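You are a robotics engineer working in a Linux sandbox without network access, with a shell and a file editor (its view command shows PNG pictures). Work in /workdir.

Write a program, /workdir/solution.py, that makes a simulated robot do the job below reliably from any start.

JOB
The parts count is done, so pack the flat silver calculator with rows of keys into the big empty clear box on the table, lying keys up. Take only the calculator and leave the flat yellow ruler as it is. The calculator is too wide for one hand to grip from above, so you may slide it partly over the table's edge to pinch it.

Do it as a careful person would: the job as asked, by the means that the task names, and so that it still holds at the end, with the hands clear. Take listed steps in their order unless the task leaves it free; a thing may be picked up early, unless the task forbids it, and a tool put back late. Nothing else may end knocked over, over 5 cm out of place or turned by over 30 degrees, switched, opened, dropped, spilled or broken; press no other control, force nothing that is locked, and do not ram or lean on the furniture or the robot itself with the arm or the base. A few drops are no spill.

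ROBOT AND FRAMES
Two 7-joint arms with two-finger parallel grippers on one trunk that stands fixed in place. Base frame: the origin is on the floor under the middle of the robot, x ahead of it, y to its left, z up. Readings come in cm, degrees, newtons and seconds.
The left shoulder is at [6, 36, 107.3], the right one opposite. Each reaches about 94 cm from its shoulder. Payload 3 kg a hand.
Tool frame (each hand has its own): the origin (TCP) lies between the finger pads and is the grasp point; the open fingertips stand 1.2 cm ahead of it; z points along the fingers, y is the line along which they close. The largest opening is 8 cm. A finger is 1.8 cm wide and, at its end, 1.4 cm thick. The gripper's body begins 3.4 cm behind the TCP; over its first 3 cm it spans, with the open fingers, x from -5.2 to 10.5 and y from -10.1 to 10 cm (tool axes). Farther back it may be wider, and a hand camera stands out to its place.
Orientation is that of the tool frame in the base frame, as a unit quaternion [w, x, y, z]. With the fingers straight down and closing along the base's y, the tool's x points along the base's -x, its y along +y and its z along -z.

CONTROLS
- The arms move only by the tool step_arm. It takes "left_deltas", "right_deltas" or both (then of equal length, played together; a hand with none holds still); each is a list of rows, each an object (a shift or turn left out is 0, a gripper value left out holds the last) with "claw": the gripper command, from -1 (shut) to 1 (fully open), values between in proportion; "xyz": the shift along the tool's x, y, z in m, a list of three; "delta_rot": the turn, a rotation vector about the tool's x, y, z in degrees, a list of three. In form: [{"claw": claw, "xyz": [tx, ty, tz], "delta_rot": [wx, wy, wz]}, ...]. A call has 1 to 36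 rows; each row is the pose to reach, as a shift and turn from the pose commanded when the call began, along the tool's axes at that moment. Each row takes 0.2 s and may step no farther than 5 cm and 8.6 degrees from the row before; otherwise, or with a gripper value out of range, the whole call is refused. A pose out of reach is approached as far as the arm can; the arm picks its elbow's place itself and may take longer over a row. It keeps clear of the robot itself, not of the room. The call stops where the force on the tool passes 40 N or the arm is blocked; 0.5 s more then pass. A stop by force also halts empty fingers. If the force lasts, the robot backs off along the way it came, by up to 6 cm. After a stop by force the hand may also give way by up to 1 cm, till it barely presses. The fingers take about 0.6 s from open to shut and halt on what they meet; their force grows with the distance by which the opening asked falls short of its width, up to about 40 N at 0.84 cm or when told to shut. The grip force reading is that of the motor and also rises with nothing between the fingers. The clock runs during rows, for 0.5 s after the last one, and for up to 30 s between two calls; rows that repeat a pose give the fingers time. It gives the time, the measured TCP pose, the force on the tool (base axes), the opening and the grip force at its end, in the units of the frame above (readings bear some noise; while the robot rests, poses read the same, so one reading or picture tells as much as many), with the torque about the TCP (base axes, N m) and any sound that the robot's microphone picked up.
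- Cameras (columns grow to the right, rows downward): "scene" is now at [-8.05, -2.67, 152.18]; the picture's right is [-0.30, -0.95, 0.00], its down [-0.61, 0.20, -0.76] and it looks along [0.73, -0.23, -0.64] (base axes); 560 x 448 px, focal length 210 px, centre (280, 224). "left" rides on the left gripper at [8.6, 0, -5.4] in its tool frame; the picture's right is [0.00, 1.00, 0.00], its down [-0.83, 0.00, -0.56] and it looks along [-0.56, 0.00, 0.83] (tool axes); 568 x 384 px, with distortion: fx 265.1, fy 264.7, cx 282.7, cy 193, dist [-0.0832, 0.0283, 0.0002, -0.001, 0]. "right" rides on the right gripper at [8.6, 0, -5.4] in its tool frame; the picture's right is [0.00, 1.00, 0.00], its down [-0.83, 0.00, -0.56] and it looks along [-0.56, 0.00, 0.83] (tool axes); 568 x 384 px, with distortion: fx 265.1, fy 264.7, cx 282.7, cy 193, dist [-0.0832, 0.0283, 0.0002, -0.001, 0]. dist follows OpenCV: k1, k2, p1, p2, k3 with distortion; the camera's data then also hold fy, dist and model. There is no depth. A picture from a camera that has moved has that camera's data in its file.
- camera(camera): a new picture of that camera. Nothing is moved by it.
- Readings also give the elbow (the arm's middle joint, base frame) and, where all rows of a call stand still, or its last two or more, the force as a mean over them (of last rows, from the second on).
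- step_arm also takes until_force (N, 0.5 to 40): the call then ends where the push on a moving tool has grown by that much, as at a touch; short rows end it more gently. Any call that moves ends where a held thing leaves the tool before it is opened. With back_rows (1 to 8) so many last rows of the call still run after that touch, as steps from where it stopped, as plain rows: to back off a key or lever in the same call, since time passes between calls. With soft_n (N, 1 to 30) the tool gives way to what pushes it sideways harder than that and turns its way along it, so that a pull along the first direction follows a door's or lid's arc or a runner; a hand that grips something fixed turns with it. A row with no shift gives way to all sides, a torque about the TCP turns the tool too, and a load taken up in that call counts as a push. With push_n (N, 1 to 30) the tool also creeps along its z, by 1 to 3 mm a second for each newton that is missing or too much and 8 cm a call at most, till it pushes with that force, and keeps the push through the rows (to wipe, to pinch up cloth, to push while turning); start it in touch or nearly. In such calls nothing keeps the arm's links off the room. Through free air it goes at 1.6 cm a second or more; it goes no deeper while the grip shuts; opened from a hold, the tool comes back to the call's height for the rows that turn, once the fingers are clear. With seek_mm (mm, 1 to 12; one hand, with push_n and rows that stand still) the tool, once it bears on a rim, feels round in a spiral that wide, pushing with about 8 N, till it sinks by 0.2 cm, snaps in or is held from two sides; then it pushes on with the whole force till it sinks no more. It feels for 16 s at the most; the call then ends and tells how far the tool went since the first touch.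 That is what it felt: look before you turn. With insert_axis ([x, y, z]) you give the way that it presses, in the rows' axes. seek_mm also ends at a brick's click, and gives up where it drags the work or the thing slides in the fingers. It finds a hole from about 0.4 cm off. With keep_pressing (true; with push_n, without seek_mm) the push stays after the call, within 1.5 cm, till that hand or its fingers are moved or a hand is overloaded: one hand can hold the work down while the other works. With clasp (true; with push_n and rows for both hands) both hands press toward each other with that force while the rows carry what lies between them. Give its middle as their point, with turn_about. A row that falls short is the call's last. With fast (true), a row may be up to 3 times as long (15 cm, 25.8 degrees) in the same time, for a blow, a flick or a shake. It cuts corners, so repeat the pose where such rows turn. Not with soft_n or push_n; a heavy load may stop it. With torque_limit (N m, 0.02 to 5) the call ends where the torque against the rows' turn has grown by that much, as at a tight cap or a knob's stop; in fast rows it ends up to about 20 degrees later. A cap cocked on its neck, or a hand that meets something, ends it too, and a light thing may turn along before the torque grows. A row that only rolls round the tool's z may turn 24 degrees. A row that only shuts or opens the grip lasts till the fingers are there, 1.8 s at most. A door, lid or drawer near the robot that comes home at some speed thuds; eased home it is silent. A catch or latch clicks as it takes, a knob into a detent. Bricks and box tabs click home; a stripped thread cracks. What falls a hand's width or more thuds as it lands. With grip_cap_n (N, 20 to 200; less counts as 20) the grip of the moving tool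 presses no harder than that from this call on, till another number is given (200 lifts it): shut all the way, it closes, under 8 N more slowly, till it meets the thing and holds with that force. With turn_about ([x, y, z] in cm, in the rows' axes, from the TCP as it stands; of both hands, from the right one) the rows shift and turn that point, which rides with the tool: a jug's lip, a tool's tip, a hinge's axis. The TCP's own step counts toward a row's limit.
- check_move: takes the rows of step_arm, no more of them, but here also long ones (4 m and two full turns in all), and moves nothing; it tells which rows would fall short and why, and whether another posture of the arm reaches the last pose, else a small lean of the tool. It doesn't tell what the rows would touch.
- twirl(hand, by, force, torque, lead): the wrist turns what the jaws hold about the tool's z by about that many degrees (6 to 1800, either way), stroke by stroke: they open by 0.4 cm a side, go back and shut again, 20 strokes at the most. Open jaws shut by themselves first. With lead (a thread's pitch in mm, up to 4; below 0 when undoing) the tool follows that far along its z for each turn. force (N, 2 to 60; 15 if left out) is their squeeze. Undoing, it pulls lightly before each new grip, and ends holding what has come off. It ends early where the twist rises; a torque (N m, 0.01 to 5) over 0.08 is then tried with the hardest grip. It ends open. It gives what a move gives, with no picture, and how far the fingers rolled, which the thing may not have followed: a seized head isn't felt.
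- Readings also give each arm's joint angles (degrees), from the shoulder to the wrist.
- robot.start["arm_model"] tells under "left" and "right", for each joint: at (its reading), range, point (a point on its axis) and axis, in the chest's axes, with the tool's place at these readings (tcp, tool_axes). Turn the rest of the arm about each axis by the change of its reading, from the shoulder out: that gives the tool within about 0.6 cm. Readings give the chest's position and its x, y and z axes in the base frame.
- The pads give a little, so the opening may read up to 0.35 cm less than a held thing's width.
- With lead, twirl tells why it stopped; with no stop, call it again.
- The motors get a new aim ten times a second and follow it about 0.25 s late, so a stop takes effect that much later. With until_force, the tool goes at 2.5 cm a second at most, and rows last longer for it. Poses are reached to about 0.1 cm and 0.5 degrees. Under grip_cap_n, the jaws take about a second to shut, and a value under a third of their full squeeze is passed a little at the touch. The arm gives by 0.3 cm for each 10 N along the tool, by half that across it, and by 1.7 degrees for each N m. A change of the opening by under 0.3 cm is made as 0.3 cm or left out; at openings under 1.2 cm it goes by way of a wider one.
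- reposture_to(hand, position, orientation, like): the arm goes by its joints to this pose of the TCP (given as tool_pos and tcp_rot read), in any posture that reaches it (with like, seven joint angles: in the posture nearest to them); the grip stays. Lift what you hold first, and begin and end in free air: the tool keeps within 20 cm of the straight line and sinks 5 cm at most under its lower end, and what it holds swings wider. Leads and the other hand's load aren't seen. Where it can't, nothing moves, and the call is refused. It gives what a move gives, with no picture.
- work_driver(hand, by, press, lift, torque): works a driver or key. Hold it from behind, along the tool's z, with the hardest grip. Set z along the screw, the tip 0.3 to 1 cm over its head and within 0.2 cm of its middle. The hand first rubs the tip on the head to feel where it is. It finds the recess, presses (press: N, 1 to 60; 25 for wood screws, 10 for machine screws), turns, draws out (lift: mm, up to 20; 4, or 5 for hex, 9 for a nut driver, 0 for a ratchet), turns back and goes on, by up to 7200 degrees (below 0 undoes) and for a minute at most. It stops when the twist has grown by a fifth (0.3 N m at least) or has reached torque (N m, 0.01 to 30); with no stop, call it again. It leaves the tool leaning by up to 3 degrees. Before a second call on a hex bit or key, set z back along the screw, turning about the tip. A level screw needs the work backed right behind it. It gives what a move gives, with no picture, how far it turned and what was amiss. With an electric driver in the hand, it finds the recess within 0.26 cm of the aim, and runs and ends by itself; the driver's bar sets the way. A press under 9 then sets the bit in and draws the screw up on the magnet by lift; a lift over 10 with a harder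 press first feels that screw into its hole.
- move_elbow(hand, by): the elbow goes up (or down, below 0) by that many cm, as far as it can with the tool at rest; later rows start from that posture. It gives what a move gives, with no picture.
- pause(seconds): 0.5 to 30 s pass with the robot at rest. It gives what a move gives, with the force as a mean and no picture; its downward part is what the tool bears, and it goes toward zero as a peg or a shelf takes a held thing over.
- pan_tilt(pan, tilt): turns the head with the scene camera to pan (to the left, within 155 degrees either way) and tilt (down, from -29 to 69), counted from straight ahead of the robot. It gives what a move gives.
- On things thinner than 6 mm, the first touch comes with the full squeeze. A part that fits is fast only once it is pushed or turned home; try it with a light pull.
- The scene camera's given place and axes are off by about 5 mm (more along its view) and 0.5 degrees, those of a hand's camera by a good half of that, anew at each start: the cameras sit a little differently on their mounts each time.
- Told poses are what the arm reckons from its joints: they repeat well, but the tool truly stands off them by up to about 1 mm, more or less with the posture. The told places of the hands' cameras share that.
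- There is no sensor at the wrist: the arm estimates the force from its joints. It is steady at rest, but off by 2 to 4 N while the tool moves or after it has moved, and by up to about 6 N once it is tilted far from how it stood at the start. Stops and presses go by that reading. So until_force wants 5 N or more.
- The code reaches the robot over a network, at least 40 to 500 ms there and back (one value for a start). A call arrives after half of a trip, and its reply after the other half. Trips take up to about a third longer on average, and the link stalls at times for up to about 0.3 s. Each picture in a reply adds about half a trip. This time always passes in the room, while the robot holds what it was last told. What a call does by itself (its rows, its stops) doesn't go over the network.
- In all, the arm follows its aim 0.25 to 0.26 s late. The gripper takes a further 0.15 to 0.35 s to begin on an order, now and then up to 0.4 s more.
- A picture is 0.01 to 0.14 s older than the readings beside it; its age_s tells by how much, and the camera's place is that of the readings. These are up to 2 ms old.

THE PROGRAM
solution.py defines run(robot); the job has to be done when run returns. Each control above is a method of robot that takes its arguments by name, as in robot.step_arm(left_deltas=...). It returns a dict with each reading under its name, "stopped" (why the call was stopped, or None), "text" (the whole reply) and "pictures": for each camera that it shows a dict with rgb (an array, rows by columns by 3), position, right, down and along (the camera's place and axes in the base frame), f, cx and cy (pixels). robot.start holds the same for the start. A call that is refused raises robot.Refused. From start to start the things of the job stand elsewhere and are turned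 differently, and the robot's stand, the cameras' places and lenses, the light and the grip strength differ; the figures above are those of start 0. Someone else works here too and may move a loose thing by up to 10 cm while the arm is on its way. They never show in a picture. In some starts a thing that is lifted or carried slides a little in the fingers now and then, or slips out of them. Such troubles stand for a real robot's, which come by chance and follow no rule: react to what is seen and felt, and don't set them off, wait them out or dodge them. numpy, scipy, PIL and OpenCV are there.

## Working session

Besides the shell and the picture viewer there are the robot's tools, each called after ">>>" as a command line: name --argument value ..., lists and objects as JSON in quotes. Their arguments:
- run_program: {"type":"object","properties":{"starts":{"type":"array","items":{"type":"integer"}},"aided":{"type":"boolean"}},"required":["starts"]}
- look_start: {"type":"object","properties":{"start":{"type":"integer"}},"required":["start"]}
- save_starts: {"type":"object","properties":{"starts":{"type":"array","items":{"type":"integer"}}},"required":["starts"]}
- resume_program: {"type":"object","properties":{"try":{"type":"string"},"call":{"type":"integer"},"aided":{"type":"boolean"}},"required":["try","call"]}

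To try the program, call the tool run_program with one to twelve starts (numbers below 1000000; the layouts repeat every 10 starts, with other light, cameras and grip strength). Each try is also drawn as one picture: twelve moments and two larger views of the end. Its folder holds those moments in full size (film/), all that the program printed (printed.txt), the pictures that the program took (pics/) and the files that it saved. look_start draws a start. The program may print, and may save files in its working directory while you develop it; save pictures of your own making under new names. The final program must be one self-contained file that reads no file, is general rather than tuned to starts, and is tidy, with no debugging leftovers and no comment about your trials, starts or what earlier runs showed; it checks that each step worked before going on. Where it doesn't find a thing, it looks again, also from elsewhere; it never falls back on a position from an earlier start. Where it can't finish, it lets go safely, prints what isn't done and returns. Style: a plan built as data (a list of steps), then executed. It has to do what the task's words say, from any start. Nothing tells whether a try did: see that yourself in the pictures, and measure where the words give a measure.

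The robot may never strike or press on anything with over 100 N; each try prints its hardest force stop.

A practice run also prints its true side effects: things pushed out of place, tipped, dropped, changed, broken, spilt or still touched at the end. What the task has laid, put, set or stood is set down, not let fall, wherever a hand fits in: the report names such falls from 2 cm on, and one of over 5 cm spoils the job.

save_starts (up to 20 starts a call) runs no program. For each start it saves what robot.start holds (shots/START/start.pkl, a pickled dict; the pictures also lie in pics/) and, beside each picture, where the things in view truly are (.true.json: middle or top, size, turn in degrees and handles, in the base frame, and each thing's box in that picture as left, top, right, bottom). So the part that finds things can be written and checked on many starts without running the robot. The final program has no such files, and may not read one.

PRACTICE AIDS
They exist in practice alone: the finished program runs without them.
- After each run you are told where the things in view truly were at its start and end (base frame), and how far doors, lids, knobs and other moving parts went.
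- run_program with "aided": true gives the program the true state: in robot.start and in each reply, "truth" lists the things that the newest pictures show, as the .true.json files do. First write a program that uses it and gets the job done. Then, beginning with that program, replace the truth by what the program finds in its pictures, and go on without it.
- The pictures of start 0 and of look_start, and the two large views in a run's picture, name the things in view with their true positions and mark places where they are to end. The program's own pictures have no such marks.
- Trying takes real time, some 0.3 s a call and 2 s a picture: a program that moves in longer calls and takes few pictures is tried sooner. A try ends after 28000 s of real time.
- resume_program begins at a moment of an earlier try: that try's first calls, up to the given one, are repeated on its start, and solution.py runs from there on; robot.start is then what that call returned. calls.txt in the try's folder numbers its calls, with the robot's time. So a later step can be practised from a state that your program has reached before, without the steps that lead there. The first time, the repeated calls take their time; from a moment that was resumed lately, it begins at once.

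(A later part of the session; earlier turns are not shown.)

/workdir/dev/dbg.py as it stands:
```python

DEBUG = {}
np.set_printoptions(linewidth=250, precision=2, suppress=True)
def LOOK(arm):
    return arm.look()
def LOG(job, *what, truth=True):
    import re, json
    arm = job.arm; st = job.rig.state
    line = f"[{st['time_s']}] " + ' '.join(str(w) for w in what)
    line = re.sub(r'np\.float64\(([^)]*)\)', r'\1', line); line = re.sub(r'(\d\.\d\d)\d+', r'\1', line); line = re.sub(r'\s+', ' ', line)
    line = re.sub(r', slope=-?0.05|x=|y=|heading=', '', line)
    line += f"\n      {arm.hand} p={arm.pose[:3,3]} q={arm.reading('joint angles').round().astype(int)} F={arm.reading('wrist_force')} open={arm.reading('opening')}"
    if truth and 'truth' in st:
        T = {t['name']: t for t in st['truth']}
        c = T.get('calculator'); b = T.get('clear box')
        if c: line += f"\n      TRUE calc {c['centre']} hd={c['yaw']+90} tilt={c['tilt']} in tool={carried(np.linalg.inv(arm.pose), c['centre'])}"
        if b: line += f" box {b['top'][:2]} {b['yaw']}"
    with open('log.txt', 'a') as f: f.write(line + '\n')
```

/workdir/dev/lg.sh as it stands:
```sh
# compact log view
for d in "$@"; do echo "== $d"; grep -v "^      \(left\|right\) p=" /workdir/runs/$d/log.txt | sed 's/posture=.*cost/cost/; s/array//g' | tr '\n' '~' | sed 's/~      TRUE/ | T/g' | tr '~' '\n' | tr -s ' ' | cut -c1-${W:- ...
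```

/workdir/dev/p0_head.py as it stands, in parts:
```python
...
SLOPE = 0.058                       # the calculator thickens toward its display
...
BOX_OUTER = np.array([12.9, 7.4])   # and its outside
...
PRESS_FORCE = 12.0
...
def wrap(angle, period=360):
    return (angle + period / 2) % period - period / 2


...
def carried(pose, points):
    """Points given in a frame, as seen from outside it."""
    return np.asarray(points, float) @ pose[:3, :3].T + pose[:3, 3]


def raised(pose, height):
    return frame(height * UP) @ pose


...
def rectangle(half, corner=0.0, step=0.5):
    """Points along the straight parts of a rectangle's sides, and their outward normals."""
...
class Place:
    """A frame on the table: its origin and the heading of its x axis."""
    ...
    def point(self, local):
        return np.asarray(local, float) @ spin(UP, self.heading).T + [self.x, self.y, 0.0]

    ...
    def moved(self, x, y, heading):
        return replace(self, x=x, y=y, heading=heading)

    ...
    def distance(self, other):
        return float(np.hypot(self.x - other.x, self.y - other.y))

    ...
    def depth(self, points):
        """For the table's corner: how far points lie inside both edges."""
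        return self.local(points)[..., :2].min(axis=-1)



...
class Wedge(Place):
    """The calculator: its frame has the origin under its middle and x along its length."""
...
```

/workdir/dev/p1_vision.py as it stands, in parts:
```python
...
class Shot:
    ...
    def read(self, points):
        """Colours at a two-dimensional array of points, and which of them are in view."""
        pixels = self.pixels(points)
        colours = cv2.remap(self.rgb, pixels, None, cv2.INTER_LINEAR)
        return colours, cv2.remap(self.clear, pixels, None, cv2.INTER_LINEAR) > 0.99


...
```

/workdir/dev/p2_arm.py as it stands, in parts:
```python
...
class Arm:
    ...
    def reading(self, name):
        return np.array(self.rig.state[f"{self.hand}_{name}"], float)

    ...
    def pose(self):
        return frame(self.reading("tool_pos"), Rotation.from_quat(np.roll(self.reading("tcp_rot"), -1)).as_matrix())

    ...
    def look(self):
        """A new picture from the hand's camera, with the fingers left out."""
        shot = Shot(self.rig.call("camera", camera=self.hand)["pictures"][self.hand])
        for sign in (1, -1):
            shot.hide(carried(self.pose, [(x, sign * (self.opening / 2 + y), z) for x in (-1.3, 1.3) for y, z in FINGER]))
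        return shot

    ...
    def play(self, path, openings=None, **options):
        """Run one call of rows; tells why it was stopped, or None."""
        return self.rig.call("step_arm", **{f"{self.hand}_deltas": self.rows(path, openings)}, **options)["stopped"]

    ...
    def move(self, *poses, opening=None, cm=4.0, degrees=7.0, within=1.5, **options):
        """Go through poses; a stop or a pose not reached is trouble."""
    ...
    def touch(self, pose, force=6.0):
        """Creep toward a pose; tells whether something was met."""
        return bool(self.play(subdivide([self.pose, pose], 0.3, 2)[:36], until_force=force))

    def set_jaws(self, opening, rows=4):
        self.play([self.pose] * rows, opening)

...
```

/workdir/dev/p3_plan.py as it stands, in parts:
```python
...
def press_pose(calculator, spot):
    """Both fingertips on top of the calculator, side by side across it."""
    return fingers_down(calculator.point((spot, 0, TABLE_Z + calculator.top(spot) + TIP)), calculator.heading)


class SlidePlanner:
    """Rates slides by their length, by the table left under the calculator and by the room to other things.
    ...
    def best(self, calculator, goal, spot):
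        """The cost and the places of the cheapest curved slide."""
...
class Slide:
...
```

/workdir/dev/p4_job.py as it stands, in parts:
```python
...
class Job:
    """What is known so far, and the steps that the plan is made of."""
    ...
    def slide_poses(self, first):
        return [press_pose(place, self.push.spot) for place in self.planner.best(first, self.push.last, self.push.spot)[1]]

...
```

>>> run_program --starts '[50,51,52,53,54,55,56,57,58,59]' --aided true

```text
start 50: the program ran to its end; ended at 112 s after 50 calls; force stops 0; side effects: none; picture: runs/017_start50/film.png
truly, at the start (base frame, cm): calculator middle [69.9, -4.1, 76.0], turned 57.0 degrees; clear box top [85.8, -11.7, 75.4], turned 45.0 degrees; ruler middle [115.5, 27.1, 75.1], turned -52.0 degrees; hand brush middle [76.0, 18.0, 78.9], turned 45.0 degrees; big clear box middle [85.8, -11.7, 77.7], turned 45.0 degrees; kitchen scale tare button middle [97.1, 0.3, 76.9], slid to -0.0 (shut 0.0, open 0.2)
truly, at the end (base frame, cm): calculator middle [89.1, -8.2, 76.4], turned 135.0 degrees; clear box top [86.0, -11.5, 75.4], turned 45.0 degrees; ruler middle [115.5, 27.1, 75.1], turned -52.0 degrees; big clear box middle [86.0, -11.5, 77.7], turned 45.0 degrees; kitchen scale tare button middle [97.1, 0.3, 76.9], slid to -0.0 (shut 0.0, open 0.2); hand brush middle [76.0, 18.0, 78.9], turned 45.0 degrees; cord lock button middle [95.0, -30.1, 76.0], slid to -0.0 (shut 0.0, open 0.4); finished cord lock middle [94.5, -30.8, 76.0], turned 143.0 degrees; cord lock button middle [96.4, -28.5, 76.0], slid to -0.0 (shut 0.0, open 0.4); finished cord lock middle [97.1, -28.1, 76.0], turned -63.0 degrees; finished cord lock middle [93.2, -33.8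, 76.0], turned 114.0 degrees; cord lock button middle [93.9, -33.5, 76.0], slid to -0.0 (shut 0.0, open 0.4); finished cord lock middle [96.7, -32.7, 76.0], turned 120.0 degrees; cord lock button middle [97.4, -32.3, 76.0], slid to -0.0 (shut 0.0, open 0.4); finished cord lock middle [99.1, -29.9, 76.0], turned 131.0 degrees; finished cord lock middle [101.1, -27.4, 76.0], turned 57.0 degrees
truly, parts that move: kitchen scale tare button slides from 0 (shut) to 2 (open) mm: -0 at the start, -0 to -0 on the way, -0 at the end; cord lock button slides from 0 (shut) to 4 (open) mm: -0 at the start, -0 to -0 on the way, -0 at the end
Could not put two fingertips on the calculator: the fingers did not meet the calculator's top.
The calculator lies keys up in the box.

start 51: the program ran to its end; ended at 117 s after 45 calls; force stops 0; side effects: none; picture: runs/017_start51/film.png
truly, at the start (base frame, cm): calculator middle [59.0, 4.7, 76.0], turned 175.0 degrees; clear box top [80.8, -8.0, 75.4], turned 88.0 degrees; ruler middle [112.3, 44.6, 75.1], turned 128.0 degrees; hand brush middle [74.8, 23.9, 78.9], turned 45.0 degrees
truly, at the end (base frame, cm): calculator middle [80.9, -3.4, 76.4], turned -2.0 degrees; clear box top [80.8, -7.9, 75.4], turned 88.0 degrees; ruler middle [112.3, 44.6, 75.1], turned 128.0 degrees; big clear box middle [80.8, -7.9, 77.7], turned 88.0 degrees; cord lock button middle [89.3, -28.5, 76.0], slid to -0.0 (shut 0.0, open 0.4); cord lock button middle [87.9, -30.1, 76.0], slid to -0.0 (shut 0.0, open 0.4); finished cord lock middle [87.5, -30.8, 76.0], turned 143.0 degrees; finished cord lock middle [90.0, -28.1, 76.0], turned -63.0 degrees; kitchen scale tare button middle [95.9, 6.1, 76.9],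 slid to -0.0 (shut 0.0, open 0.2); finished cord lock middle [86.1, -33.8, 76.0], turned 114.0 degrees; hand brush middle [74.8, 23.9, 78.9], turned 45.0 degrees; cord lock button middle [86.9, -33.5, 76.0], slid to -0.0 (shut 0.0, open 0.4); finished cord lock middle [92.0, -29.9, 76.0], turned 131.0 degrees; finished cord lock middle [94.0, -27.4, 76.0], turned 57.0 degrees; cord lock button middle [92.6, -29.4, 76.0], slid to -0.0 (shut 0.0, open 0.4); finished cord lock middle [89.6, -32.7, 76.0], turned 120.0 degrees
truly, parts that move: kitchen scale tare button slides from 0 (shut) to 2 (open) mm: -0 at the start, -0 to -0 on the way, -0 at the end; cord lock button slides from 0 (shut) to 4 (open) mm: -0 at the start, -0 to -0 on the way, -0 at the end
The calculator lies keys up in the box.

start 52: the program ran to its end; ended at 116 s after 55 calls; force stops 0; side effects: none; picture: runs/017_start52/film.png
truly, at the start (base frame, cm): calculator middle [49.6, 9.2, 76.0], turned 51.0 degrees; clear box top [72.1, -3.7, 75.4], turned 76.0 degrees; ruler middle [118.3, 37.4, 75.1], turned 159.0 degrees; hand brush middle [63.5, 28.5, 78.9], turned 45.0 degrees; big clear box middle [72.1, -3.7, 77.7], turned 76.0 degrees; kitchen scale middle [86.8, 20.7, 75.9], turned -45.0 degrees; kitchen scale tare button middle [84.6, 10.7, 76.9], slid to -0.0 (shut 0.0, open 0.2)
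truly, at the end (base frame, cm): calculator middle [73.5, 1.3, 76.4], turned 167.0 degrees; clear box top [72.3, -3.0, 75.4], turned 77.0 degrees; ruler middle [118.3, 37.4, 75.1], turned 159.0 degrees; big clear box middle [72.3, -3.0, 77.7], turned 77.0 degrees; hand brush middle [63.5, 28.5, 78.9], turned 45.0 degrees; kitchen scale tare button middle [84.6, 10.7, 76.9], slid to -0.0 (shut 0.0, open 0.2)
truly, parts that move: kitchen scale tare button slides from 0 (shut) to 2 (open) mm: -0 at the start, -0 to -0 on the way, -0 at the end; cord lock button slides from 0 (shut) to 4 (open) mm: -0 at the start, -0 to -0 on the way, -0 at the end
Could not slide the calculator partly over the edge: the calculator is not where it was expected.
The calculator lies keys up in the box.

start 53: the program ran to its end; ended at 82 s after 43 calls; force stops 0; side effects: none; picture: runs/017_start53/film.png
truly, at the start (base frame, cm): calculator middle [54.4, 11.2, 76.0], turned -132.0 degrees; clear box top [76.7, -4.2, 75.4], turned -93.0 degrees; ruler middle [107.2, 33.9, 75.1], turned -62.0 degrees; hand brush middle [71.3, 27.7, 78.9], turned 45.0 degrees; finished cord lock middle [89.7, -30.3, 76.0], turned 114.0 degrees; big clear box middle [76.7, -4.2, 77.7], turned -93.0 degrees; finished cord lock middle [91.0, -27.3, 76.0], turned 143.0 degrees; finished cord lock middle [91.5, -33.0, 76.0], turned 171.0 degrees; finished cord lock middle [93.1, -29.2, 76.0], turned 120.0 degrees; cord lock button middle [92.8, -25.0, 76.0], slid to -0.0 (shut 0.0, open 0.4); finished cord lock middle [93.5, -24.6, 76.0], turned -63.0 degrees; finished cord lock middle [95.5, -26.4, 76.0], turned 131.0 degrees
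truly, at the end (base frame, cm): calculator middle [76.5, -9.5, 76.4], turned 177.0 degrees; clear box top [76.7, -5.0, 75.4], turned -93.0 degrees; ruler middle [107.2, 33.9, 75.1], turned -62.0 degrees; big clear box middle [76.7, -5.0, 77.7], turned -93.0 degrees; kitchen scale tare button middle [92.4, 10.0, 76.9], slid to -0.0 (shut 0.0, open 0.2); hand brush middle [71.3, 27.7, 78.9], turned 45.0 degrees
truly, parts that move: cord lock button slides from 0 (shut) to 4 (open) mm: -0 at the start, -0 to -0 on the way, -0 at the end; kitchen scale tare button slides from 0 (shut) to 2 (open) mm: -0 at the start, -0 to -0 on the way, -0 at the end
The calculator lies keys up in the box.

start 54: the program ran to its end; ended at 102 s after 43 calls; force stops 0; side effects: none; picture: runs/017_start54/film.png
truly, at the start (base frame, cm): calculator middle [64.8, 5.7, 76.0], turned -134.0 degrees; clear box top [86.3, 4.2, 75.4], turned -132.0 degrees; ruler middle [130.0, 40.7, 75.1], turned 128.0 degrees; hand brush middle [78.1, 34.3, 78.9], turned 45.0 degrees; finished cord lock middle [89.7, -23.2, 76.0], turned 114.0 degrees
truly, at the end (base frame, cm): calculator middle [89.6, 8.2, 76.4], turned -42.0 degrees; clear box top [86.8, 4.7, 75.4], turned -132.0 degrees; ruler middle [130.0, 40.7, 75.1], turned 128.0 degrees; big clear box middle [86.8, 4.7, 77.7], turned -132.0 degrees; kitchen scale tare button middle [99.2, 16.5, 76.9], slid to -0.0 (shut 0.0, open 0.2); hand brush middle [78.1, 34.3, 78.9], turned 45.0 degrees; cord lock button middle [92.8, -17.9, 76.0], slid to -0.0 (shut 0.0, open 0.4); finished cord lock middle [93.5, -17.5, 76.0], turned -63.0 degrees; cord lock button middle [91.5, -19.5, 76.0], slid to -0.0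 (shut 0.0, open 0.4); finished cord lock middle [91.0, -20.1, 76.0], turned 143.0 degrees; finished cord lock middle [89.7, -23.2, 76.0], turned 114.0 degrees; cord lock button middle [90.4, -22.9, 76.0], slid to -0.0 (shut 0.0, open 0.4); finished cord lock middle [97.5, -16.8, 76.0], turned 57.0 degrees; finished cord lock middle [95.5, -19.3, 76.0], turned 131.0 degrees; cord lock button middle [96.1, -18.8, 76.0], slid to -0.0 (shut 0.0, open 0.4); finished cord lock middle [93.1, -22.0, 76.0], turned 120.0 degrees
truly, parts that move: cord lock button slides from 0 (shut) to 4 (open) mm: -0 at the start, -0 to -0 on the way, -0 at the end; kitchen scale tare button slides from 0 (shut) to 2 (open) mm: -0 at the start, -0 to -0 on the way, -0 at the end
The calculator lies keys up in the box.

start 55: the program ran to its end; ended at 132 s after 50 calls; force stops 0; side effects: none; picture: runs/017_start55/film.png
truly, at the start (base frame, cm): calculator middle [61.0, -1.4, 76.0], turned -126.0 degrees; clear box top [80.0, -13.5, 75.4], turned 51.0 degrees; ruler middle [111.4, 33.1, 75.1], turned -29.0 degrees; hand brush middle [74.8, 17.1, 78.9], turned 45.0 degrees; finished cord lock middle [86.1, -33.9, 76.0], turned 114.0 degrees; finished cord lock middle [87.4, -30.8, 76.0], turned 143.0 degrees; finished cord lock middle [87.9, -36.5, 76.0], turned 171.0 degrees; cord lock button middle [88.0, -35.8, 76.0], slid to -0.0 (shut 0.0, open 0.4); cord lock button middle [87.9, -30.2, 76.0], slid to -0.0 (shut 0.0, open 0.4); big clear box middle [80.0, -13.5, 77.7], turned 51.0 degrees; finished cord lock middle [89.6, -32.7, 76.0], turned 120.0 degrees; cord lock button middle [89.3, -28.5, 76.0], slid to -0.0 (shut 0.0, open 0.4);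 finished cord lock middle [90.0, -28.1, 76.0], turned -63.0 degrees; finished cord lock middle [92.0, -29.9, 76.0], turned 131.0 degrees; red plate middle [91.9, -33.1, 76.1], turned -45.0 degrees; cord lock button middle [92.4, -33.9, 76.0], slid to -0.0 (shut 0.0, open 0.4)
truly, at the end (base frame, cm): calculator middle [81.9, -10.5, 76.4], turned 141.0 degrees; clear box top [80.0, -13.5, 75.4], turned 51.0 degrees; ruler middle [111.4, 33.1, 75.1], turned -29.0 degrees; big clear box middle [80.0, -13.5, 77.7], turned 51.0 degrees; finished cord lock middle [87.4, -30.8, 76.0], turned 143.0 degrees; cord lock button middle [87.9, -30.2, 76.0], slid to -0.0 (shut 0.0, open 0.4); cord lock button middle [89.3, -28.5, 76.0], slid to -0.0 (shut 0.0, open 0.4); finished cord lock middle [90.0, -28.1, 76.0], turned -63.0 degrees; finished cord lock middle [86.1, -33.9, 76.0], turned 114.0 degrees; cord lock button middle [86.9, -33.5, 76.0], slid to -0.0 (shut 0.0, open 0.4); finished cord lock middle [89.6, -32.7, 76.0], turned 120.0 degrees; cord lock button middle [90.3, -32.3, 76.0], slid to -0.0 (shut 0.0, open 0.4); finished cord lock middle [92.0, -29.9, 76.0], turned 131.0 degrees; hand brush middle [74.9, 17.0, 78.9], turned 47.0 degrees; cord lock button middle [88.0, -35.8, 76.0], slid to -0.0 (shut 0.0, open 0.4); finished cord lock middle [94.0, -27.4, 76.0], turned 57.0 degrees
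truly, parts that move: cord lock button slides from 0 (shut) to 4 (open) mm: -0 at the start, -0 to -0 on the way, -0 at the end; kitchen scale tare button slides from 0 (shut) to 2 (open) mm: -0 at the start, -0 to -0 on the way, -0 at the end
Could not put two fingertips on the calculator: the fingers did not meet the calculator's top.
The calculator lies keys up in the box.

start 56: the program ran to its end; ended at 141 s after 55 calls; force stops 0; side effects: none; picture: runs/017_start56/film.png
truly, at the start (base frame, cm): calculator middle [71.0, 10.5, 76.0], turned -18.0 degrees; clear box top [83.7, -5.6, 75.4], turned 65.0 degrees; ruler middle [122.8, 47.0, 75.1], turned 148.0 degrees; big clear box middle [83.7, -5.6, 77.7], turned 65.0 degrees; finished cord lock middle [93.2, -26.8, 76.0], turned 114.0 degrees
truly, at the end (base frame, cm): calculator middle [85.4, -1.0, 76.4], turned -24.0 degrees; clear box top [83.9, -5.2, 75.4], turned 66.0 degrees; ruler middle [122.8, 47.0, 75.1], turned 148.0 degrees; big clear box middle [83.9, -5.2, 77.7], turned 66.0 degrees; finished cord lock middle [94.5, -23.7, 76.0], turned 143.0 degrees; cord lock button middle [95.0, -23.1, 76.0], slid to -0.0 (shut 0.0, open 0.4); cord lock button middle [96.4, -21.4, 76.0], slid to -0.0 (shut 0.0, open 0.4); finished cord lock middle [97.1, -21.1, 76.0], turned -63.0 degrees; finished cord lock middle [93.2, -26.8, 76.0], turned 114.0 degrees; cord lock button middle [93.9, -26.5, 76.0], slid to -0.0 (shut 0.0, open 0.4)
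truly, parts that move: kitchen scale tare button slides from 0 (shut) to 2 (open) mm: -0 at the start, -0 to -0 on the way, -0 at the end; cord lock button slides from 0 (shut) to 4 (open) mm: -0 at the start, -0 to -0 on the way, -0 at the end
Could not put two fingertips on the calculator: the calculator is not where it was expected.
The calculator lies keys up in the box.

start 57: the program ran to its end; ended at 103 s after 44 calls; force stops 0; side effects: none; picture: runs/017_start57/film.png
truly, at the start (base frame, cm): calculator middle [57.8, 11.4, 76.0], turned -9.0 degrees; clear box top [78.5, -5.1, 75.4], turned 148.0 degrees; ruler middle [125.0, 25.5, 75.1], turned -61.0 degrees; big clear box middle [78.5, -5.1, 77.7], turned 148.0 degrees; hand brush middle [78.1, 27.3, 78.9], turned 45.0 degrees
truly, at the end (base frame, cm): calculator middle [82.5, -7.5, 76.4], turned 58.0 degrees; clear box top [78.7, -5.1, 75.4], turned 148.0 degrees; ruler middle [125.0, 25.5, 75.1], turned -61.0 degrees; big clear box middle [78.7, -5.1, 77.7], turned 148.0 degrees
truly, parts that move: kitchen scale tare button slides from 0 (shut) to 2 (open) mm: -0 at the start, -0 to -0 on the way, -0 at the end; cord lock button slides from 0 (shut) to 4 (open) mm: -0 at the start, -0 to -0 on the way, -0 at the end
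The calculator lies keys up in the box.

start 58: the program ran to its end; ended at 89 s after 42 calls; force stops 0; side effects: none; picture: runs/017_start58/film.png
truly, at the start (base frame, cm): calculator middle [55.8, 3.9, 76.0], turned -110.0 degrees; clear box top [83.1, -4.6, 75.4], turned 154.0 degrees; ruler middle [124.7, 28.4, 75.1], turned 139.0 degrees; big clear box middle [83.1, -4.6, 77.7], turned 154.0 degrees; hand brush middle [84.4, 26.4, 78.9], turned 45.0 degrees; finished cord lock middle [91.0, -34.3, 76.0], turned 143.0 degrees; finished cord lock middle [89.7, -37.4, 76.0], turned 114.0 degrees; cord lock button middle [92.8, -32.0, 76.0], slid to -0.0 (shut 0.0, open 0.4); finished cord lock middle [93.5, -31.6, 76.0], turned -63.0 degrees; finished cord lock middle [93.1, -36.2, 76.0], turned 120.0 degrees; cord lock button middle [91.6, -39.3, 76.0], slid to -0.0 (shut 0.0, open 0.4); finished cord lock middle [91.5, -40.0, 76.0], turned 171.0 degrees; finished cord lock middle [95.5, -33.4, 76.0], turned 131.0 degrees; red plate middle [95.5, -36.6, 76.1], turned -45.0 degrees; finished cord lock middle [97.5, -30.9, 76.0], turned 57.0 degrees; cord lock button middle [95.9, -37.4, 76.0], slid to -0.0 (shut 0.0, open 0.4)
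truly, at the end (base frame, cm): calculator middle [87.6, -7.3, 76.4], turned -115.0 degrees; clear box top [83.8, -5.0, 75.4], turned 155.0 degrees; ruler middle [124.7, 28.4, 75.1], turned 139.0 degrees; big clear box middle [83.8, -5.0, 77.7], turned 155.0 degrees
truly, parts that move: cord lock button slides from 0 (shut) to 4 (open) mm: -0 at the start, -0 to -0 on the way, -0 at the end; kitchen scale tare button slides from 0 (shut) to 2 (open) mm: -0 at the start, -0 to -0 on the way, -0 at the end
The calculator lies keys up in the box.

start 59: the program ran to its end; ended at 122 s after 51 calls; force stops 0; side effects: none; picture: runs/017_start59/film.png
truly, at the start (base frame, cm): calculator middle [56.8, 16.0, 76.0], turned -180.0 degrees; clear box top [82.7, 3.3, 75.4], turned 59.0 degrees; ruler middle [110.2, 47.9, 75.1], turned 128.0 degrees; hand brush middle [80.0, 36.2, 78.9], turned 45.0 degrees; finished cord lock middle [83.9, -27.2, 76.0], turned 143.0 degrees; cord lock button middle [84.4, -26.6, 76.0], slid to -0.0 (shut 0.0, open 0.4); finished cord lock middle [82.6, -30.3, 76.0], turned 114.0 degrees; cord lock button middle [83.3, -30.0, 76.0], slid to -0.0 (shut 0.0, open 0.4); cord lock button middle [85.8, -24.9, 76.0], slid to -0.0 (shut 0.0, open 0.4); finished cord lock middle [86.5, -24.6, 76.0], turned -63.0 degrees; finished cord lock middle [86.1, -29.1, 76.0], turned 120.0 degrees; cord lock button middle [84.5, -32.2, 76.0], slid to -0.0 (shut 0.0, open 0.4); finished cord lock middle [84.4, -33.0, 76.0], turned 171.0 degrees; finished cord lock middle [88.4, -26.4, 76.0], turned 131.0 degrees; finished cord lock middle [90.5, -23.8, 76.0], turned 57.0 degrees; red plate middle [88.4, -29.5, 76.1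], turned -45.0 degrees
truly, at the end (base frame, cm): calculator middle [84.9, 7.7, 76.4], turned 149.0 degrees; clear box top [82.9, 3.7, 75.4], turned 59.0 degrees; ruler middle [110.2, 47.9, 75.1], turned 128.0 degrees; big clear box middle [82.9, 3.7, 77.7], turned 59.0 degrees; bottle cap middle [106.1, 0.0, 94.0], turned -45.0 degrees; green drinking bottle middle [106.1, 0.0, 84.9], turned -45.0 degrees; cord lock button middle [85.8, -24.9, 76.0], slid to -0.0 (shut 0.0, open 0.4); finished cord lock middle [86.5, -24.6, 76.0], turned -63.0 degrees; cord lock button middle [84.4, -26.6, 76.0], slid to -0.0 (shut 0.0, open 0.4); finished cord lock middle [83.9, -27.2, 76.0], turned 143.0 degrees
truly, parts that move: cord lock button slides from 0 (shut) to 4 (open) mm: -0 at the start, -0 to -0 on the way, -0 at the end; kitchen scale tare button slides from 0 (shut) to 2 (open) mm: -0 at the start, -0 to -0 on the way, -0 at the end
Could not put two fingertips on the calculator: the fingers did not meet the calculator's top.
The calculator lies keys up in the box.
```

```bash
cd /workdir; W=210 sh dev/lg.sh 017_start55; W=210 sh dev/lg.sh 017_start52 | head -10; cat > dev/st.py <<'E'
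import sys,re,glob
for run in sorted(glob.glob(f'/workdir/runs/{sys.argv[1]}_*')):
    t=open(run+'/log.txt').read(); B=re.split(r'\n(?=\[)',t); o=run.split('start')[-1]+':'
    for b in B:
        w=b.split(); tag=w[1]; tl=re.search(r'tilt=(\d+) in tool=\[([^\]]*)\]',b)
        if tag=='method': o+=' %s%s'%(re.search(r"hand='(.)",b).group(1),re.search(r'spot=([\d.]+)',b).group(1))
        if tag=='slide': o+=' clr'+'/'.join(re.search(r'slide \[([^\]]*)\]',b).group(1).split()[:2])
        if tag=='lined': o+=' L(%s)'%','.join(re.search(r"hand='(.).*roll=(-?1), skew=(\d+).*\(([\d.]+), ([\d.]+)\)",b).groups())
        if tag in('TROUBLE','barred','bumped'): o+=' !'+tag[:3]+':'+w[2]
        if tag in('pinched','hover') and tl: o+=' %s z=%s'%(tag[0],tl.group(2).split()[2])
        if tag=='hover': o+=' '+re.search(r'\(\d+, \d+, \d+\)',b).group(0).replace(' ','')
        if tag=='floor': o+=' f'+w[3]
        if tag in('opened','low') and tl: o+=' %s°'%tl.group(1)
    print(o)
E
python3 dev/st.py 017
```

```text
== 017_start55
[6.2] survey Wedge(61.22, -0.96, 324.03) Place(80.06, -12.86, 51.49) Place(43.11, 7.34, -44.71) 0.83 0.89 1.0 (42, 86, 128) (([ 99, 116]), ([116, 116])) | T calc [61.0, -1.4, 76.0] hd=-36.0 tilt=0 in tool=[-24.
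[6.2] method Slide(hand='right', spot=5.6, first=Wedge(61.22, -0.96, 324.03), last=Wedge(63.45, -9.06, 405.28), cost=5.65) Hold(hand='right', roll=1, skew=0, box_51.49) (12.20, 18.65)
[6.2] slide [ 2.1 2.1 4.26 2.12 18.77]
[20.9] see Wedge(60.76, -1.46, 322.61) Wedge(61.22, -0.96, 324.03) 0.92 | T calc [61.0, -1.4, 76.0] hd=-36.0 tilt=0 in tool=[ 5.44 -0.56 11.18] box [80.0, -13.5] 51.0
[26.9] touch False -0.82
[26.9] TROUBLE put two fingertips on the calculator the fingers did not meet the calculator's top | T calc [61.3, 7.6, 76.0] hd=-36.0 tilt=0 in tool=[10.73 7.45 1.27] box [80.0, -13.5] 51.0
[34.8] survey Wedge(61.46, 7.99, 324.79) Place(80.03, -12.84, 51.50) Place(43.11, 7.34, -44.71) 0.74 0.64 1.0 (42, 86, 128) (([ 99, 116]), ([116, 116])) | T calc [61.3, 7.6, 76.0] hd=-36.0 tilt=0 in tool=[-24.3
[34.8] method Slide(hand='right', spot=5.6, first=Wedge(61.46, 7.99, 504.79), last=Wedge(54.08, -0.06, 427.28), cost=12.62) Hold(hand='right', roll=1, skew=0, box_51.50) (12.52, 21.50)
[34.8] slide [ 0.9 2.85 5.06 2.46 20.03]
[47.8] see Wedge(61.30, 7.80, 505.31) Wedge(61.46, 7.99, 504.79) 0.68 | T calc [61.3, 7.6, 76.0] hd=-36.0 tilt=0 in tool=[ 5.75 0.45 10.5 ] box [80.0, -13.5] 51.0
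[53.5] touch True 0.13
[53.5] see Wedge(61.54, 7.44, 506.62) Wedge(61.30, 7.80, 505.31) 0.74 | T calc [61.3, 7.7, 76.0] hd=-36.0 tilt=0 in tool=[5.6 0.16 1.6 ] box [80.0, -13.5] 51.0
[67.0] see Wedge(54.34, -0.29, 429.37) Wedge(54.08, -0.06, 427.28) 0.94 | T calc [54.1, -0.3, 76.0] hd=250.0 tilt=0 in tool=[ 0.26 -0.15 22.54] box [80.0, -13.5] 51.0
[72.2] lined Hold(hand='right', roll=1, skew=0, box_51.50) (12.59, 23.33)
[74.4] see Wedge(54.28, 0.14, 429.58) Wedge(54.34, -0.29, 429.37) 0.95 | T calc [54.1, -0.3, 76.0] hd=250.0 tilt=0 in tool=[ 0.18 -11.96 12.22] box [80.0, -13.5] 51.0
[85.7] pinched | T calc [54.1, -0.3, 76.1] hd=250.0 tilt=1 in tool=[0.03 0.31 4.9 ] box [80.0, -13.5] 51.0
[91.0] lifted | T calc [55.1, 2.5, 90.0] hd=250.0 tilt=43 in tool=[0.07 0.29 5.01] box [80.0, -13.5] 51.0
[96.0] hover 12 Place(80.05, -13.39, 50.85) (21, 55, 76) | T calc [82.8, -9.2, 91.5] hd=232.0 tilt=27 in tool=[0.05 0.25 4.93] box [80.0, -13.5] 51.0
[105.1] floor True -0.14 [-0.09 -0.68 5.22] | T calc [82.4, -10.3, 81.1] hd=231.0 tilt=43 in tool=[0.1 0.25 4.94] box [80.0, -13.5] 51.0
[109.9] floor True 0.01 [-0.09 -0.68 5.08] | T calc [83.7, -8.8, 81.1] hd=231.0 tilt=43 in tool=[0.09 0.25 4.95] box [80.0, -13.5] 51.0
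[114.7] opened | T calc [83.2, -9.2, 79.9] hd=231.0 tilt=30 in tool=[ 0.1 -1.38 5.53] box [80.0, -13.5] 51.0
[119.4] low | T calc [82.7, -10.1, 78.4] hd=232.0 tilt=17 in tool=[0.12 1.5 3.97] box [80.0, -13.5] 51.0
[131.1] end Wedge(82.12, -10.05, 230.72) 0.56 0.8 Place(80.26, -13.17, 51.58) | T calc [81.9, -10.5, 76.4] hd=231.0 tilt=0 in tool=[-12.82 -2.99 30.39] box [80.0, -13.5] 51.0
== 017_start52
[6.3] survey Wedge(49.75, 8.88, 142.02) Place(72.52, -3.96, 76.64) Place(39.14, 10.08, -44.54) 0.79 0.94 0.99 (42, 86, 128) (([88, 95]), ([116, 101])) | T calc [49.6, 9.2, 76.0] hd=141.0 tilt=0 in tool=[-33.4 -
[6.3] method Slide(hand='right', spot=5.6, first=Wedge(49.75, 8.88, 322.02), last=Wedge(52.98, -0.09, 427.45), cost=7.02) Hold(hand='right', roll=1, skew=0, box_76.64) (12.30, 19.67)
[6.3] slide [ 4.94 3.4 6.17 2.46 20.09]
[24.4] see Wedge(49.56, 9.60, 321.85) Wedge(49.75, 8.88, 322.02) 0.92 | T calc [49.6, 9.2, 76.0] hd=141.0 tilt=0 in tool=[ 5.77 0.24 10.51] box [72.1, -3.7] 76.0
[28.6] touch True 0.06
[28.6] see Wedge(49.68, 9.42, 322.30) Wedge(49.56, 9.60, 321.85) 0.84 | T calc [49.7, 9.2, 76.0] hd=141.0 tilt=0 in tool=[ 5.33 -0.29 1.54] box [72.1, -3.7] 76.0
[40.1] see None Wedge(52.98, -0.09, 427.45) 0.2 | T calc [51.0, -0.6, 76.0] hd=227.0 tilt=0 in tool=[ 1.32 1.7 22.5 ] box [72.1, -3.7] 76.0
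[40.1] TROUBLE slide the calculator partly over the edge the calculator is not where it was expected | T calc [51.0, -0.6, 76.0] hd=227.0 tilt=0 in tool=[ 1.32 1.7 22.5 ] box [72.1, -3.7] 76.0
[43.3] survey Wedge(51.16, -1.05, 227.28) Place(72.50, -3.95, 76.65) Place(39.14, 10.08, -44.54) 0.75 0.93 0.99 (42, 86, 128) (([88, 95]), ([116, 101])) | T calc [51.0, -0.6, 76.0] hd=227.0 tilt=0 in tool=[-32.
50: r4.0 clr1.35/2.3 !TRO:put r5.6 clr0.9/2.05 L(r,1,0,12.62,29.32) p z=5.29 h z=5.67 (15,53,75) f0.57 f0.10 29° 11°
51: l5.6 clr3./2.85 L(r,1,0,12.70,21.96) p z=5.44 h z=6.21 (20,51,72) f0.92 f0.08 33° 15°
52: r5.6 clr4.94/3.4 !TRO:slide r5.6 clr2.6/4.74 L(r,1,0,12.31,20.73) p z=5.01 h z=4.99 (18,36,79) f0.06 f-0.18 30° 15°
53: l5.6 clr2./0.55 L(l,-1,0,12.90,19.26) p z=4.79 h z=5.17 (17,52,74) f0.29 f0.02 33° 14°
54: l5.6 clr2.1/6.04 L(l,-1,15,19.59,7.02) p z=5.53 h z=5.53 (12,54,75) f-0.16 f-0.01 33° 12°
55: r5.6 clr2.1/2.1 !TRO:put r5.6 clr0.9/2.85 L(r,1,0,12.59,23.33) p z=4.9 h z=4.93 (21,55,76) f-0.14 f0.01 30° 17°
56: l5.6 clr5.19/9.29 !TRO:put l5.6 clr3.45/2.6 L(r,1,0,12.07,19.07) p z=5.06 h z=5.1 (21,46,67) f-0.16 f0.05 31° 12°
57: l4.0 clr2.8/2. L(r,1,0,12.27,19.97) p z=4.81 h z=4.86 (21,52,77) f-0.58 f-0.07 27° 14°
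58: r5.6 clr7.74/10. L(r,1,0,12.59,18.03) p z=4.87 h z=5.59 (21,42,75) f0.66 f-0.09 33° 14°
59: r5.6 clr10./4.7 !TRO:put r5.6 clr7.14/8.69 L(l,-1,15,19.97,23.70) p z=5.55 h z=5.57 (21,49,70) f0.12 f-0.14 30° 13°
```

```bash
cd /workdir; cat > dev/sl.py <<'E'
import sys,re,glob,numpy as np
CORN={0:(49.8,7),1:(42.7,7),2:(39.2,10.5),3:(46.3,10.5),4:(46.3,17.6),5:(42.7,7),6:(49.8,14.1),7:(46.3,10.5),8:(46.3,3.5),9:(39.2,10.5)}
w=lambda a,p=360:(a+p/2)%p-p/2
for pat in sys.argv[1:]:
 for run in sorted(glob.glob(f'/workdir/runs/{pat}_*')):
    B=re.split(r'\n(?=\[)',open(run+'/log.txt').read()); T=lambda b:np.array([float(v) for v in re.search(r'TRUE calc \[([-\d.]+), ([-\d.]+), [-\d.]+\] hd=([-\d.]+)',b).groups()])
    for i,b in enumerate(B[:-2]):
        if b.split()[1]=='touch' and B[i+1].split()[1]=='see' and B[i+2].split()[1]=='see':
            W=lambda b:np.array([float(v) for v in re.findall(r'Wedge\(([-\d.]+), ([-\d.]+), ([-\d.]+)',b)[-1]])
            a,g=W(B[i+1]),W(B[i+2]); t0,t1=T(B[i+1]),T(B[i+2]); c=CORN[int(run[-1])]
            dep=lambda p:min((p[0]-c[0]+p[1]-c[1])*.7071,(p[0]-c[0]-p[1]+c[1])*.7071)
            it=re.search(r'in tool=\[([^\]]*)\]',B[i+1]).group(1).split()
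            print(run[-11:],'thick' if abs(w(a[2]-t0[2]))<90 else 'thin ','at',it[0],it[1],'turn %4.0f true %4.0f'%(w(g[2]-a[2]),w(t1[2]-t0[2])),'lost %3.0f'%(abs(w(g[2]-a[2]))-abs(w(t1[2]-t0[2]))),'depth goal %.1f true %.1f'%(dep(g),dep(t1)),'err %.1f'%np.hypot(*(g-t1)[:2]))
E
python3 dev/sl.py 011 012 016 017
```

```text
011_start20 thin  at 5.99 -0.3 turn   78 true   78 lost  -0 depth goal 2.3 true 2.1 err 0.4
011_start21 thick at 5.92 0.27 turn  163 true  158 lost   5 depth goal 2.9 true 2.7 err 0.7
011_start23 thick at 5.95 -0.07 turn  -24 true  -23 lost   1 depth goal 2.5 true 2.3 err 0.3
011_start24 thick at 6.26 0.05 turn   89 true   89 lost  -0 depth goal 2.4 true 2.1 err 0.5
012_start30 thin  at 5.85 0.09 turn  100 true   96 lost   4 depth goal 2.5 true 2.2 err 0.5
012_start31 thin  at 6.06 0.24 turn  -20 true  -20 lost   0 depth goal 2.9 true 2.5 err 0.4
012_start32 thin  at 5.78 -0.15 turn  105 true  102 lost   3 depth goal 2.3 true 2.2 err 0.1
012_start33 thick at 5.54 0.02 turn  -26 true  -26 lost   0 depth goal 2.3 true 2.5 err 0.1
012_start34 thick at 5.7 0.02 turn   87 true   88 lost  -1 depth goal 2.8 true 2.9 err 0.2
012_start35 thick at 6.14 -0.1 turn   82 true   70 lost  12 depth goal 2.3 true 2.7 err 1.2
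012_start37 thin  at 6.37 -0.17 turn   53 true   53 lost   0 depth goal 2.0 true 1.3 err 0.8
012_start38 thick at 5.81 -0.08 turn   -2 true   -3 lost  -1 depth goal 2.4 true 2.5 err 0.1
012_start39 thin  at 5.86 -0.1 turn  -45 true  -44 lost   1 depth goal 2.6 true 2.5 err 0.0
016_start41 thin  at 2.52 0.04 turn  -17 true  -17 lost   0 depth goal 2.6 true 2.1 err 0.5
016_start42 thin  at 2.27 0.08 turn  105 true   92 lost  13 depth goal 2.4 true 1.0 err 1.4
016_start42 thin  at 2.31 -0.16 turn   14 true   13 lost   1 depth goal 2.4 true 2.1 err 0.3
016_start45 thick at 2.45 -0.13 turn   82 true   74 lost   8 depth goal 2.5 true 2.3 err 0.3
017_start50 thin  at 5.82 0.45 turn  102 true   99 lost   3 depth goal 2.8 true 2.2 err 0.8
017_start51 thick at 5.4 0.09 turn  163 true  162 lost   1 depth goal 2.7 true 2.7 err 0.3
017_start52 thin  at 5.33 -0.29 turn  106 true   86 lost  20 depth goal 2.3 true 0.5 err 2.0
017_start52 thin  at 5.36 -0.29 turn   20 true   20 lost   0 depth goal 2.3 true 2.3 err 0.1
017_start53 thick at 5.45 0.18 turn  -25 true  -24 lost   1 depth goal 2.5 true 2.5 err 0.1
017_start54 thick at 5.8 0.26 turn   89 true   89 lost   0 depth goal 2.6 true 2.4 err 0.3
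017_start55 thin  at 5.6 0.16 turn  -78 true  -74 lost   4 depth goal 3.1 true 2.9 err 0.2
017_start56 thick at 5.88 0.03 turn   -4 true   -4 lost  -0 depth goal 3.0 true 2.6 err 0.4
017_start57 thin  at 4.49 0.12 turn   77 true   75 lost   2 depth goal 2.4 true 1.6 err 0.7
017_start58 thick at 5.57 -0.23 turn  -24 true  -24 lost   0 depth goal 2.7 true 2.7 err 0.3
017_start59 thin  at 5.6 0.49 turn  -45 true  -45 lost  -0 depth goal 3.4 true 3.1 err 0.6
```

```bash
cd /workdir; head -14 runs/017_start52/calls.txt | tr '\n' ';'; cd dev; cat > x1.py <<'E'

def run(robot):
    job = Job(robot); arm = job.arm
    job.table = Place(39.14, 10.08, -44.54); box = Place(72.5, -3.96, 76.64)
    br = Place(63.4, 28.5, 45).point(rectangle((13.5, 1.8))[0])
    job.planner = SlidePlanner(job.table, np.vstack([br, box.point(rectangle(BOX_OUTER)[0])]), br)
    job.push = Slide('right', 5.6, None, Wedge(52.98, -0.09, 427.45, -SLOPE), 0)
    way = job.slide_poses(Wedge(49.56, 9.60, 321.85, -SLOPE))
    arm.play([way[0]] * 3, push_n=PRESS_FORCE)
    for k in range(1, 19, 2):
        arm.move(*way[k:k+2], cm=0.8, degrees=3.5, push_n=PRESS_FORCE)
        arm.look()
        c = [t for t in job.rig.state['truth'] if t['name'] == 'calculator'][0]
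        P = Place(*c['centre'][:2], c['yaw'] - 90); tb = Place(39.2, 10.5, -45)
        hd = np.degrees(np.arctan2(-arm.pose[1, 0], -arm.pose[0, 0]))
        print(k, c['centre'], 'lag %.1f' % wrap(hd - P.heading), 'tilt', c['tilt'], carried(np.linalg.inv(arm.pose), c['centre']), 'corner depths', tb.depth(P.point([(x*6.2, y*4, 0) for x, y in product((1, -1), repeat=2)])), arm.pose[2, 3].round(2), arm.reading('wrist_force'), arm.reading('ft_torque'))
E
cat p0_head.py p1_vision.py p2_arm.py p3_plan.py p4_job.py x1.py dbg.py > ../solution.py
```

```text
1 2.2 s reposture_to;2 6.3 s reposture_to;3 6.3 s camera;4 22.8 s reposture_to;5 24.4 s step_arm;6 24.5 s camera;7 26.1 s step_arm;8 28.6 s step_arm;9 28.6 s camera;10 30.0 s step_arm;11 37.2 s step_arm;12 38.4 s step_arm;13 40.1 s step_arm;14 40.2 s camera;
```

>>> resume_program --try "017_start52" --call 9 --aided true

```text
start 52: the program ran to its end; ended at 43 s after 19 calls; force stops 0; side effects: calculator is still touched; picture: runs/018_start52/film.png
truly, at the start (base frame, cm): calculator middle [49.6, 9.2, 76.0], turned 51.0 degrees; clear box top [72.1, -3.7, 75.4], turned 76.0 degrees; ruler middle [118.3, 37.4, 75.1], turned 159.0 degrees; hand brush middle [63.5, 28.5, 78.9], turned 45.0 degrees; big clear box middle [72.1, -3.7, 77.7], turned 76.0 degrees; kitchen scale middle [86.8, 20.7, 75.9], turned -45.0 degrees; kitchen scale tare button middle [84.6, 10.7, 76.9], slid to -0.0 (shut 0.0, open 0.2)
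truly, at the end (base frame, cm): calculator middle [50.8, -0.7, 76.0], turned 134.0 degrees; clear box top [72.1, -3.7, 75.4], turned 76.0 degrees; ruler middle [118.3, 37.4, 75.1], turned 159.0 degrees; big clear box middle [72.1, -3.7, 77.7], turned 76.0 degrees; hand brush middle [63.5, 28.5, 78.9], turned 45.0 degrees; kitchen scale tare button middle [84.6, 10.7, 76.9], slid to -0.0 (shut 0.0, open 0.2); kitchen scale middle [86.8, 20.7, 75.9], turned -45.0 degrees; cord lock button middle [85.8, -25.0, 76.0], slid to -0.0 (shut 0.0, open 0.4); cord lock button middle [84.4, -26.6, 76.0], slid to -0.0 (shut 0.0, open 0.4); finished cord lock middle [86.5, -24.6, 76.0], turned -63.0 degrees; finished cord lock middle [83.9, -27.3, 76.0], turned 143.0 degrees
truly, parts that move: kitchen scale tare button slides from 0 (shut) to 2 (open) mm: -0 at the start, -0 to -0 on the way, -0 at the end; cord lock button slides from 0 (shut) to 4 (open) mm: -0 at the start, -0 to -0 on the way, -0 at the end
1 [49.9, 8.4, 76.0] lag 0.3 tilt 0 [ 5.29 -0.26  1.54] corner depths [11.    3.1   2.3   1.16] 77.53 [-1.9  2.6 11.9] [ 0.29 -0.08 -0.03]
3 [50.4, 7.0, 76.0] lag 0.6 tilt 0 [ 5.35 -0.31  1.53] corner depths [10.55  2.7   3.55  0.34] 77.54 [-1.1  1.5 12.3] [-0.1  -0.11 -0.15]
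5 [50.8, 6.0, 76.0] lag 0.5 tilt 0 [ 5.36 -0.25  1.51] corner depths [10.31  2.52  4.44 -0.27] 77.52 [-0.4  1.3 12.2] [-0.16  0.2  -0.21]
7 [51.1, 5.0, 76.0] lag 1.4 tilt 0 [ 5.42 -0.29  1.54] corner depths [ 9.99  2.27  5.28 -0.94] 77.52 [-1.8  4.1 11.5] [ 0.11 -0.1  -0.22]
9 [51.6, 3.8, 76.0] lag 0.8 tilt 0 [ 5.44 -0.23  1.52] corner depths [10.41  3.28  4.78 -2.35] 77.55 [-3.7 -1.8 15. ] [ 0.21 -0.01 -0.14]
11 [51.8, 3.1, 76.0] lag 3.4 tilt 0 [ 5.61 -0.12  1.56] corner depths [10.92  5.36  2.   -3.56] 77.53 [-1.   2.5 12. ] [-0.1  -0.15 -0.12]
13 [51.5, 2.4, 76.0] lag 13.0 tilt 0 [6.25 0.68 1.51] corner depths [10.35  5.99 -0.05 -4.41] 77.53 [ 3.   1.4 11.2] [ 0.36  0.06 -0.05]
15 [50.8, 1.1, 76.0] lag 19.5 tilt 0 [6.74 1.33 1.6 ] corner depths [ 8.69  6.22 -3.1  -5.58] 77.52 [ 2.5  1.9 11.8] [ 0.31  0.11 -0.13]
17 [50.8, -0.7, 76.0] lag 23.3 tilt 0 [6.94 1.71 1.59] corner depths [ 6.55  6.41 -5.85 -5.99] 77.57 [ 2.1  0.  12.3] [0.3  0.44 0.06]
```

```bash
cd /workdir/dev; cat > x1.py <<'E'

def run(robot):
    job = Job(robot); arm = job.arm
    job.table = Place(39.14, 10.08, -44.54); box = Place(72.5, -3.96, 76.64)
    br = Place(63.4, 28.5, 45).point(rectangle((13.5, 1.8))[0])
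    job.planner = SlidePlanner(job.table, np.vstack([br, box.point(rectangle(BOX_OUTER)[0])]), br)
    def true():
        arm.look()
        c = [t for t in job.rig.state['truth'] if t['name'] == 'calculator'][0]
        return Wedge(*c['centre'][:2], c['yaw'] - 90, -SLOPE)
    home = Wedge(49.56, 9.60, 321.85, -SLOPE); goal = Wedge(53.6, 0.6, 427.45, -SLOPE)
    for force, spot, opening, deg in ((12, 5.6, 7, 3.5), (22, 5.6, 7, 3.5), (6, 5.6, 7, 3.5), (12, 5.6, 7, 1.8), (12, 6.2, 7, 3.5), (12, 5.6, 6, 3.5), (12, 5.6, 7.8, 3.5)):
        res = []
        for target in (goal, home):
            arm.move(raised(arm.pose, 2))
            P = true(); P = P.moved(P.x, P.y, target.heading + wrap(P.heading - target.heading))
            c = press_pose(P, spot)
            arm.move(raised(c, 2), opening=opening); arm.set_jaws(opening); arm.touch(raised(c, -0.8))
            job.push = Slide('right', spot, None, target, 0)
            if target is goal: way = job.slide_poses(P)
            else: way = [press_pose(p, spot) for p in job.planner.best(target, P, spot)[1]][::-1]
            arm.play([way[0]] * 3, push_n=force)
            arm.move(*way[1:], cm=0.8 * deg / 3.5, degrees=deg, push_n=force)
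            Q = true()
            res.append('turn %.0f lost %.0f off %.1f' % (wrap(target.heading - P.heading), abs(wrap(Q.heading - target.heading)), Q.distance(target)))
        print(force, spot, opening, deg, res)
E
cat p0_head.py p1_vision.py p2_arm.py p3_plan.py p4_job.py x1.py dbg.py > ../solution.py
```

```text
(no output)
```

>>> resume_program --try "017_start52" --call 9 --aided true

```text
start 52: the program crashed; ended at 108 s after 47 calls; force stops 1, the hardest at 40 N; side effects: calculator on the floor; picture: runs/019_start52/film.png
truly, at the start (base frame, cm): calculator middle [49.6, 9.2, 76.0], turned 51.0 degrees; clear box top [72.1, -3.7, 75.4], turned 76.0 degrees; ruler middle [118.3, 37.4, 75.1], turned 159.0 degrees; hand brush middle [63.5, 28.5, 78.9], turned 45.0 degrees; big clear box middle [72.1, -3.7, 77.7], turned 76.0 degrees; kitchen scale middle [86.8, 20.7, 75.9], turned -45.0 degrees; kitchen scale tare button middle [84.6, 10.7, 76.9], slid to -0.0 (shut 0.0, open 0.2)
truly, at the end (base frame, cm): calculator middle [39.0, 0.9, 1.0], turned -125.0 degrees; ruler middle [118.3, 37.4, 75.1], turned 159.0 degrees; big clear box middle [72.1, -3.7, 77.7], turned 76.0 degrees; hand brush middle [63.5, 28.5, 78.9], turned 45.0 degrees; kitchen scale tare button middle [84.6, 10.7, 76.9], slid to -0.0 (shut 0.0, open 0.2); kitchen scale middle [86.8, 20.7, 75.9], turned -45.0 degrees; finished cord lock middle [90.5, -23.9, 76.0], turned 57.0 degrees
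truly, parts that move: kitchen scale tare button slides from 0 (shut) to 2 (open) mm: -0 at the start, -0 to -0 on the way, -0 at the end
12 5.6 7 3.5 ['turn 106 lost 5 off 0.3', 'turn -100 lost 22 off 2.0']
22 5.6 7 3.5 ['turn 84 lost 0 off 0.3', 'turn -105 lost 1 off 0.4']
Traceback (most recent call last):
  File "solution.py", line 1193, in run
    arm.move(*way[1:], cm=0.8 * deg / 3.5, degrees=deg, push_n=force)
    ~~~~~~~~^^^^^^^^^^^^^^^^^^^^^^^^^^^^^^^^^^^^^^^^^^^^^^^^^^^^^^^^^
  File "solution.py", line 600, in move
    raise Trouble(f"the {self.hand} arm was stopped: {stopped}")
<run_path>.Trouble: the right arm was stopped: stopped in row 6 (right hand): the force on the tool passed its limit at 40 N (the readings are from after the stop); the commanded pose is now the measured one
```

```bash
cd /workdir/dev; sed -i 's/in ((12, 5.6, 7, 3.5), .*:$/in ((22, 5.6, 7, 3.5), (22, 5.6, 7, 3.5), (18, 5.6, 7, 3.5), (26, 5.6, 7, 3.5), (22, 4.0, 7, 3.5), (22, 2.2, 7, 3.5), (22, 5.6, 6.4, 3.5)):/' x1.py
sed -i "s/Q.distance(target)))/Q.distance(target)) + str(arm.reading('wrist_force')))/" x1.py
cat p0_head.py p1_vision.py p2_arm.py p3_plan.py p4_job.py x1.py dbg.py > ../solution.py
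```

```text
(no output)
```

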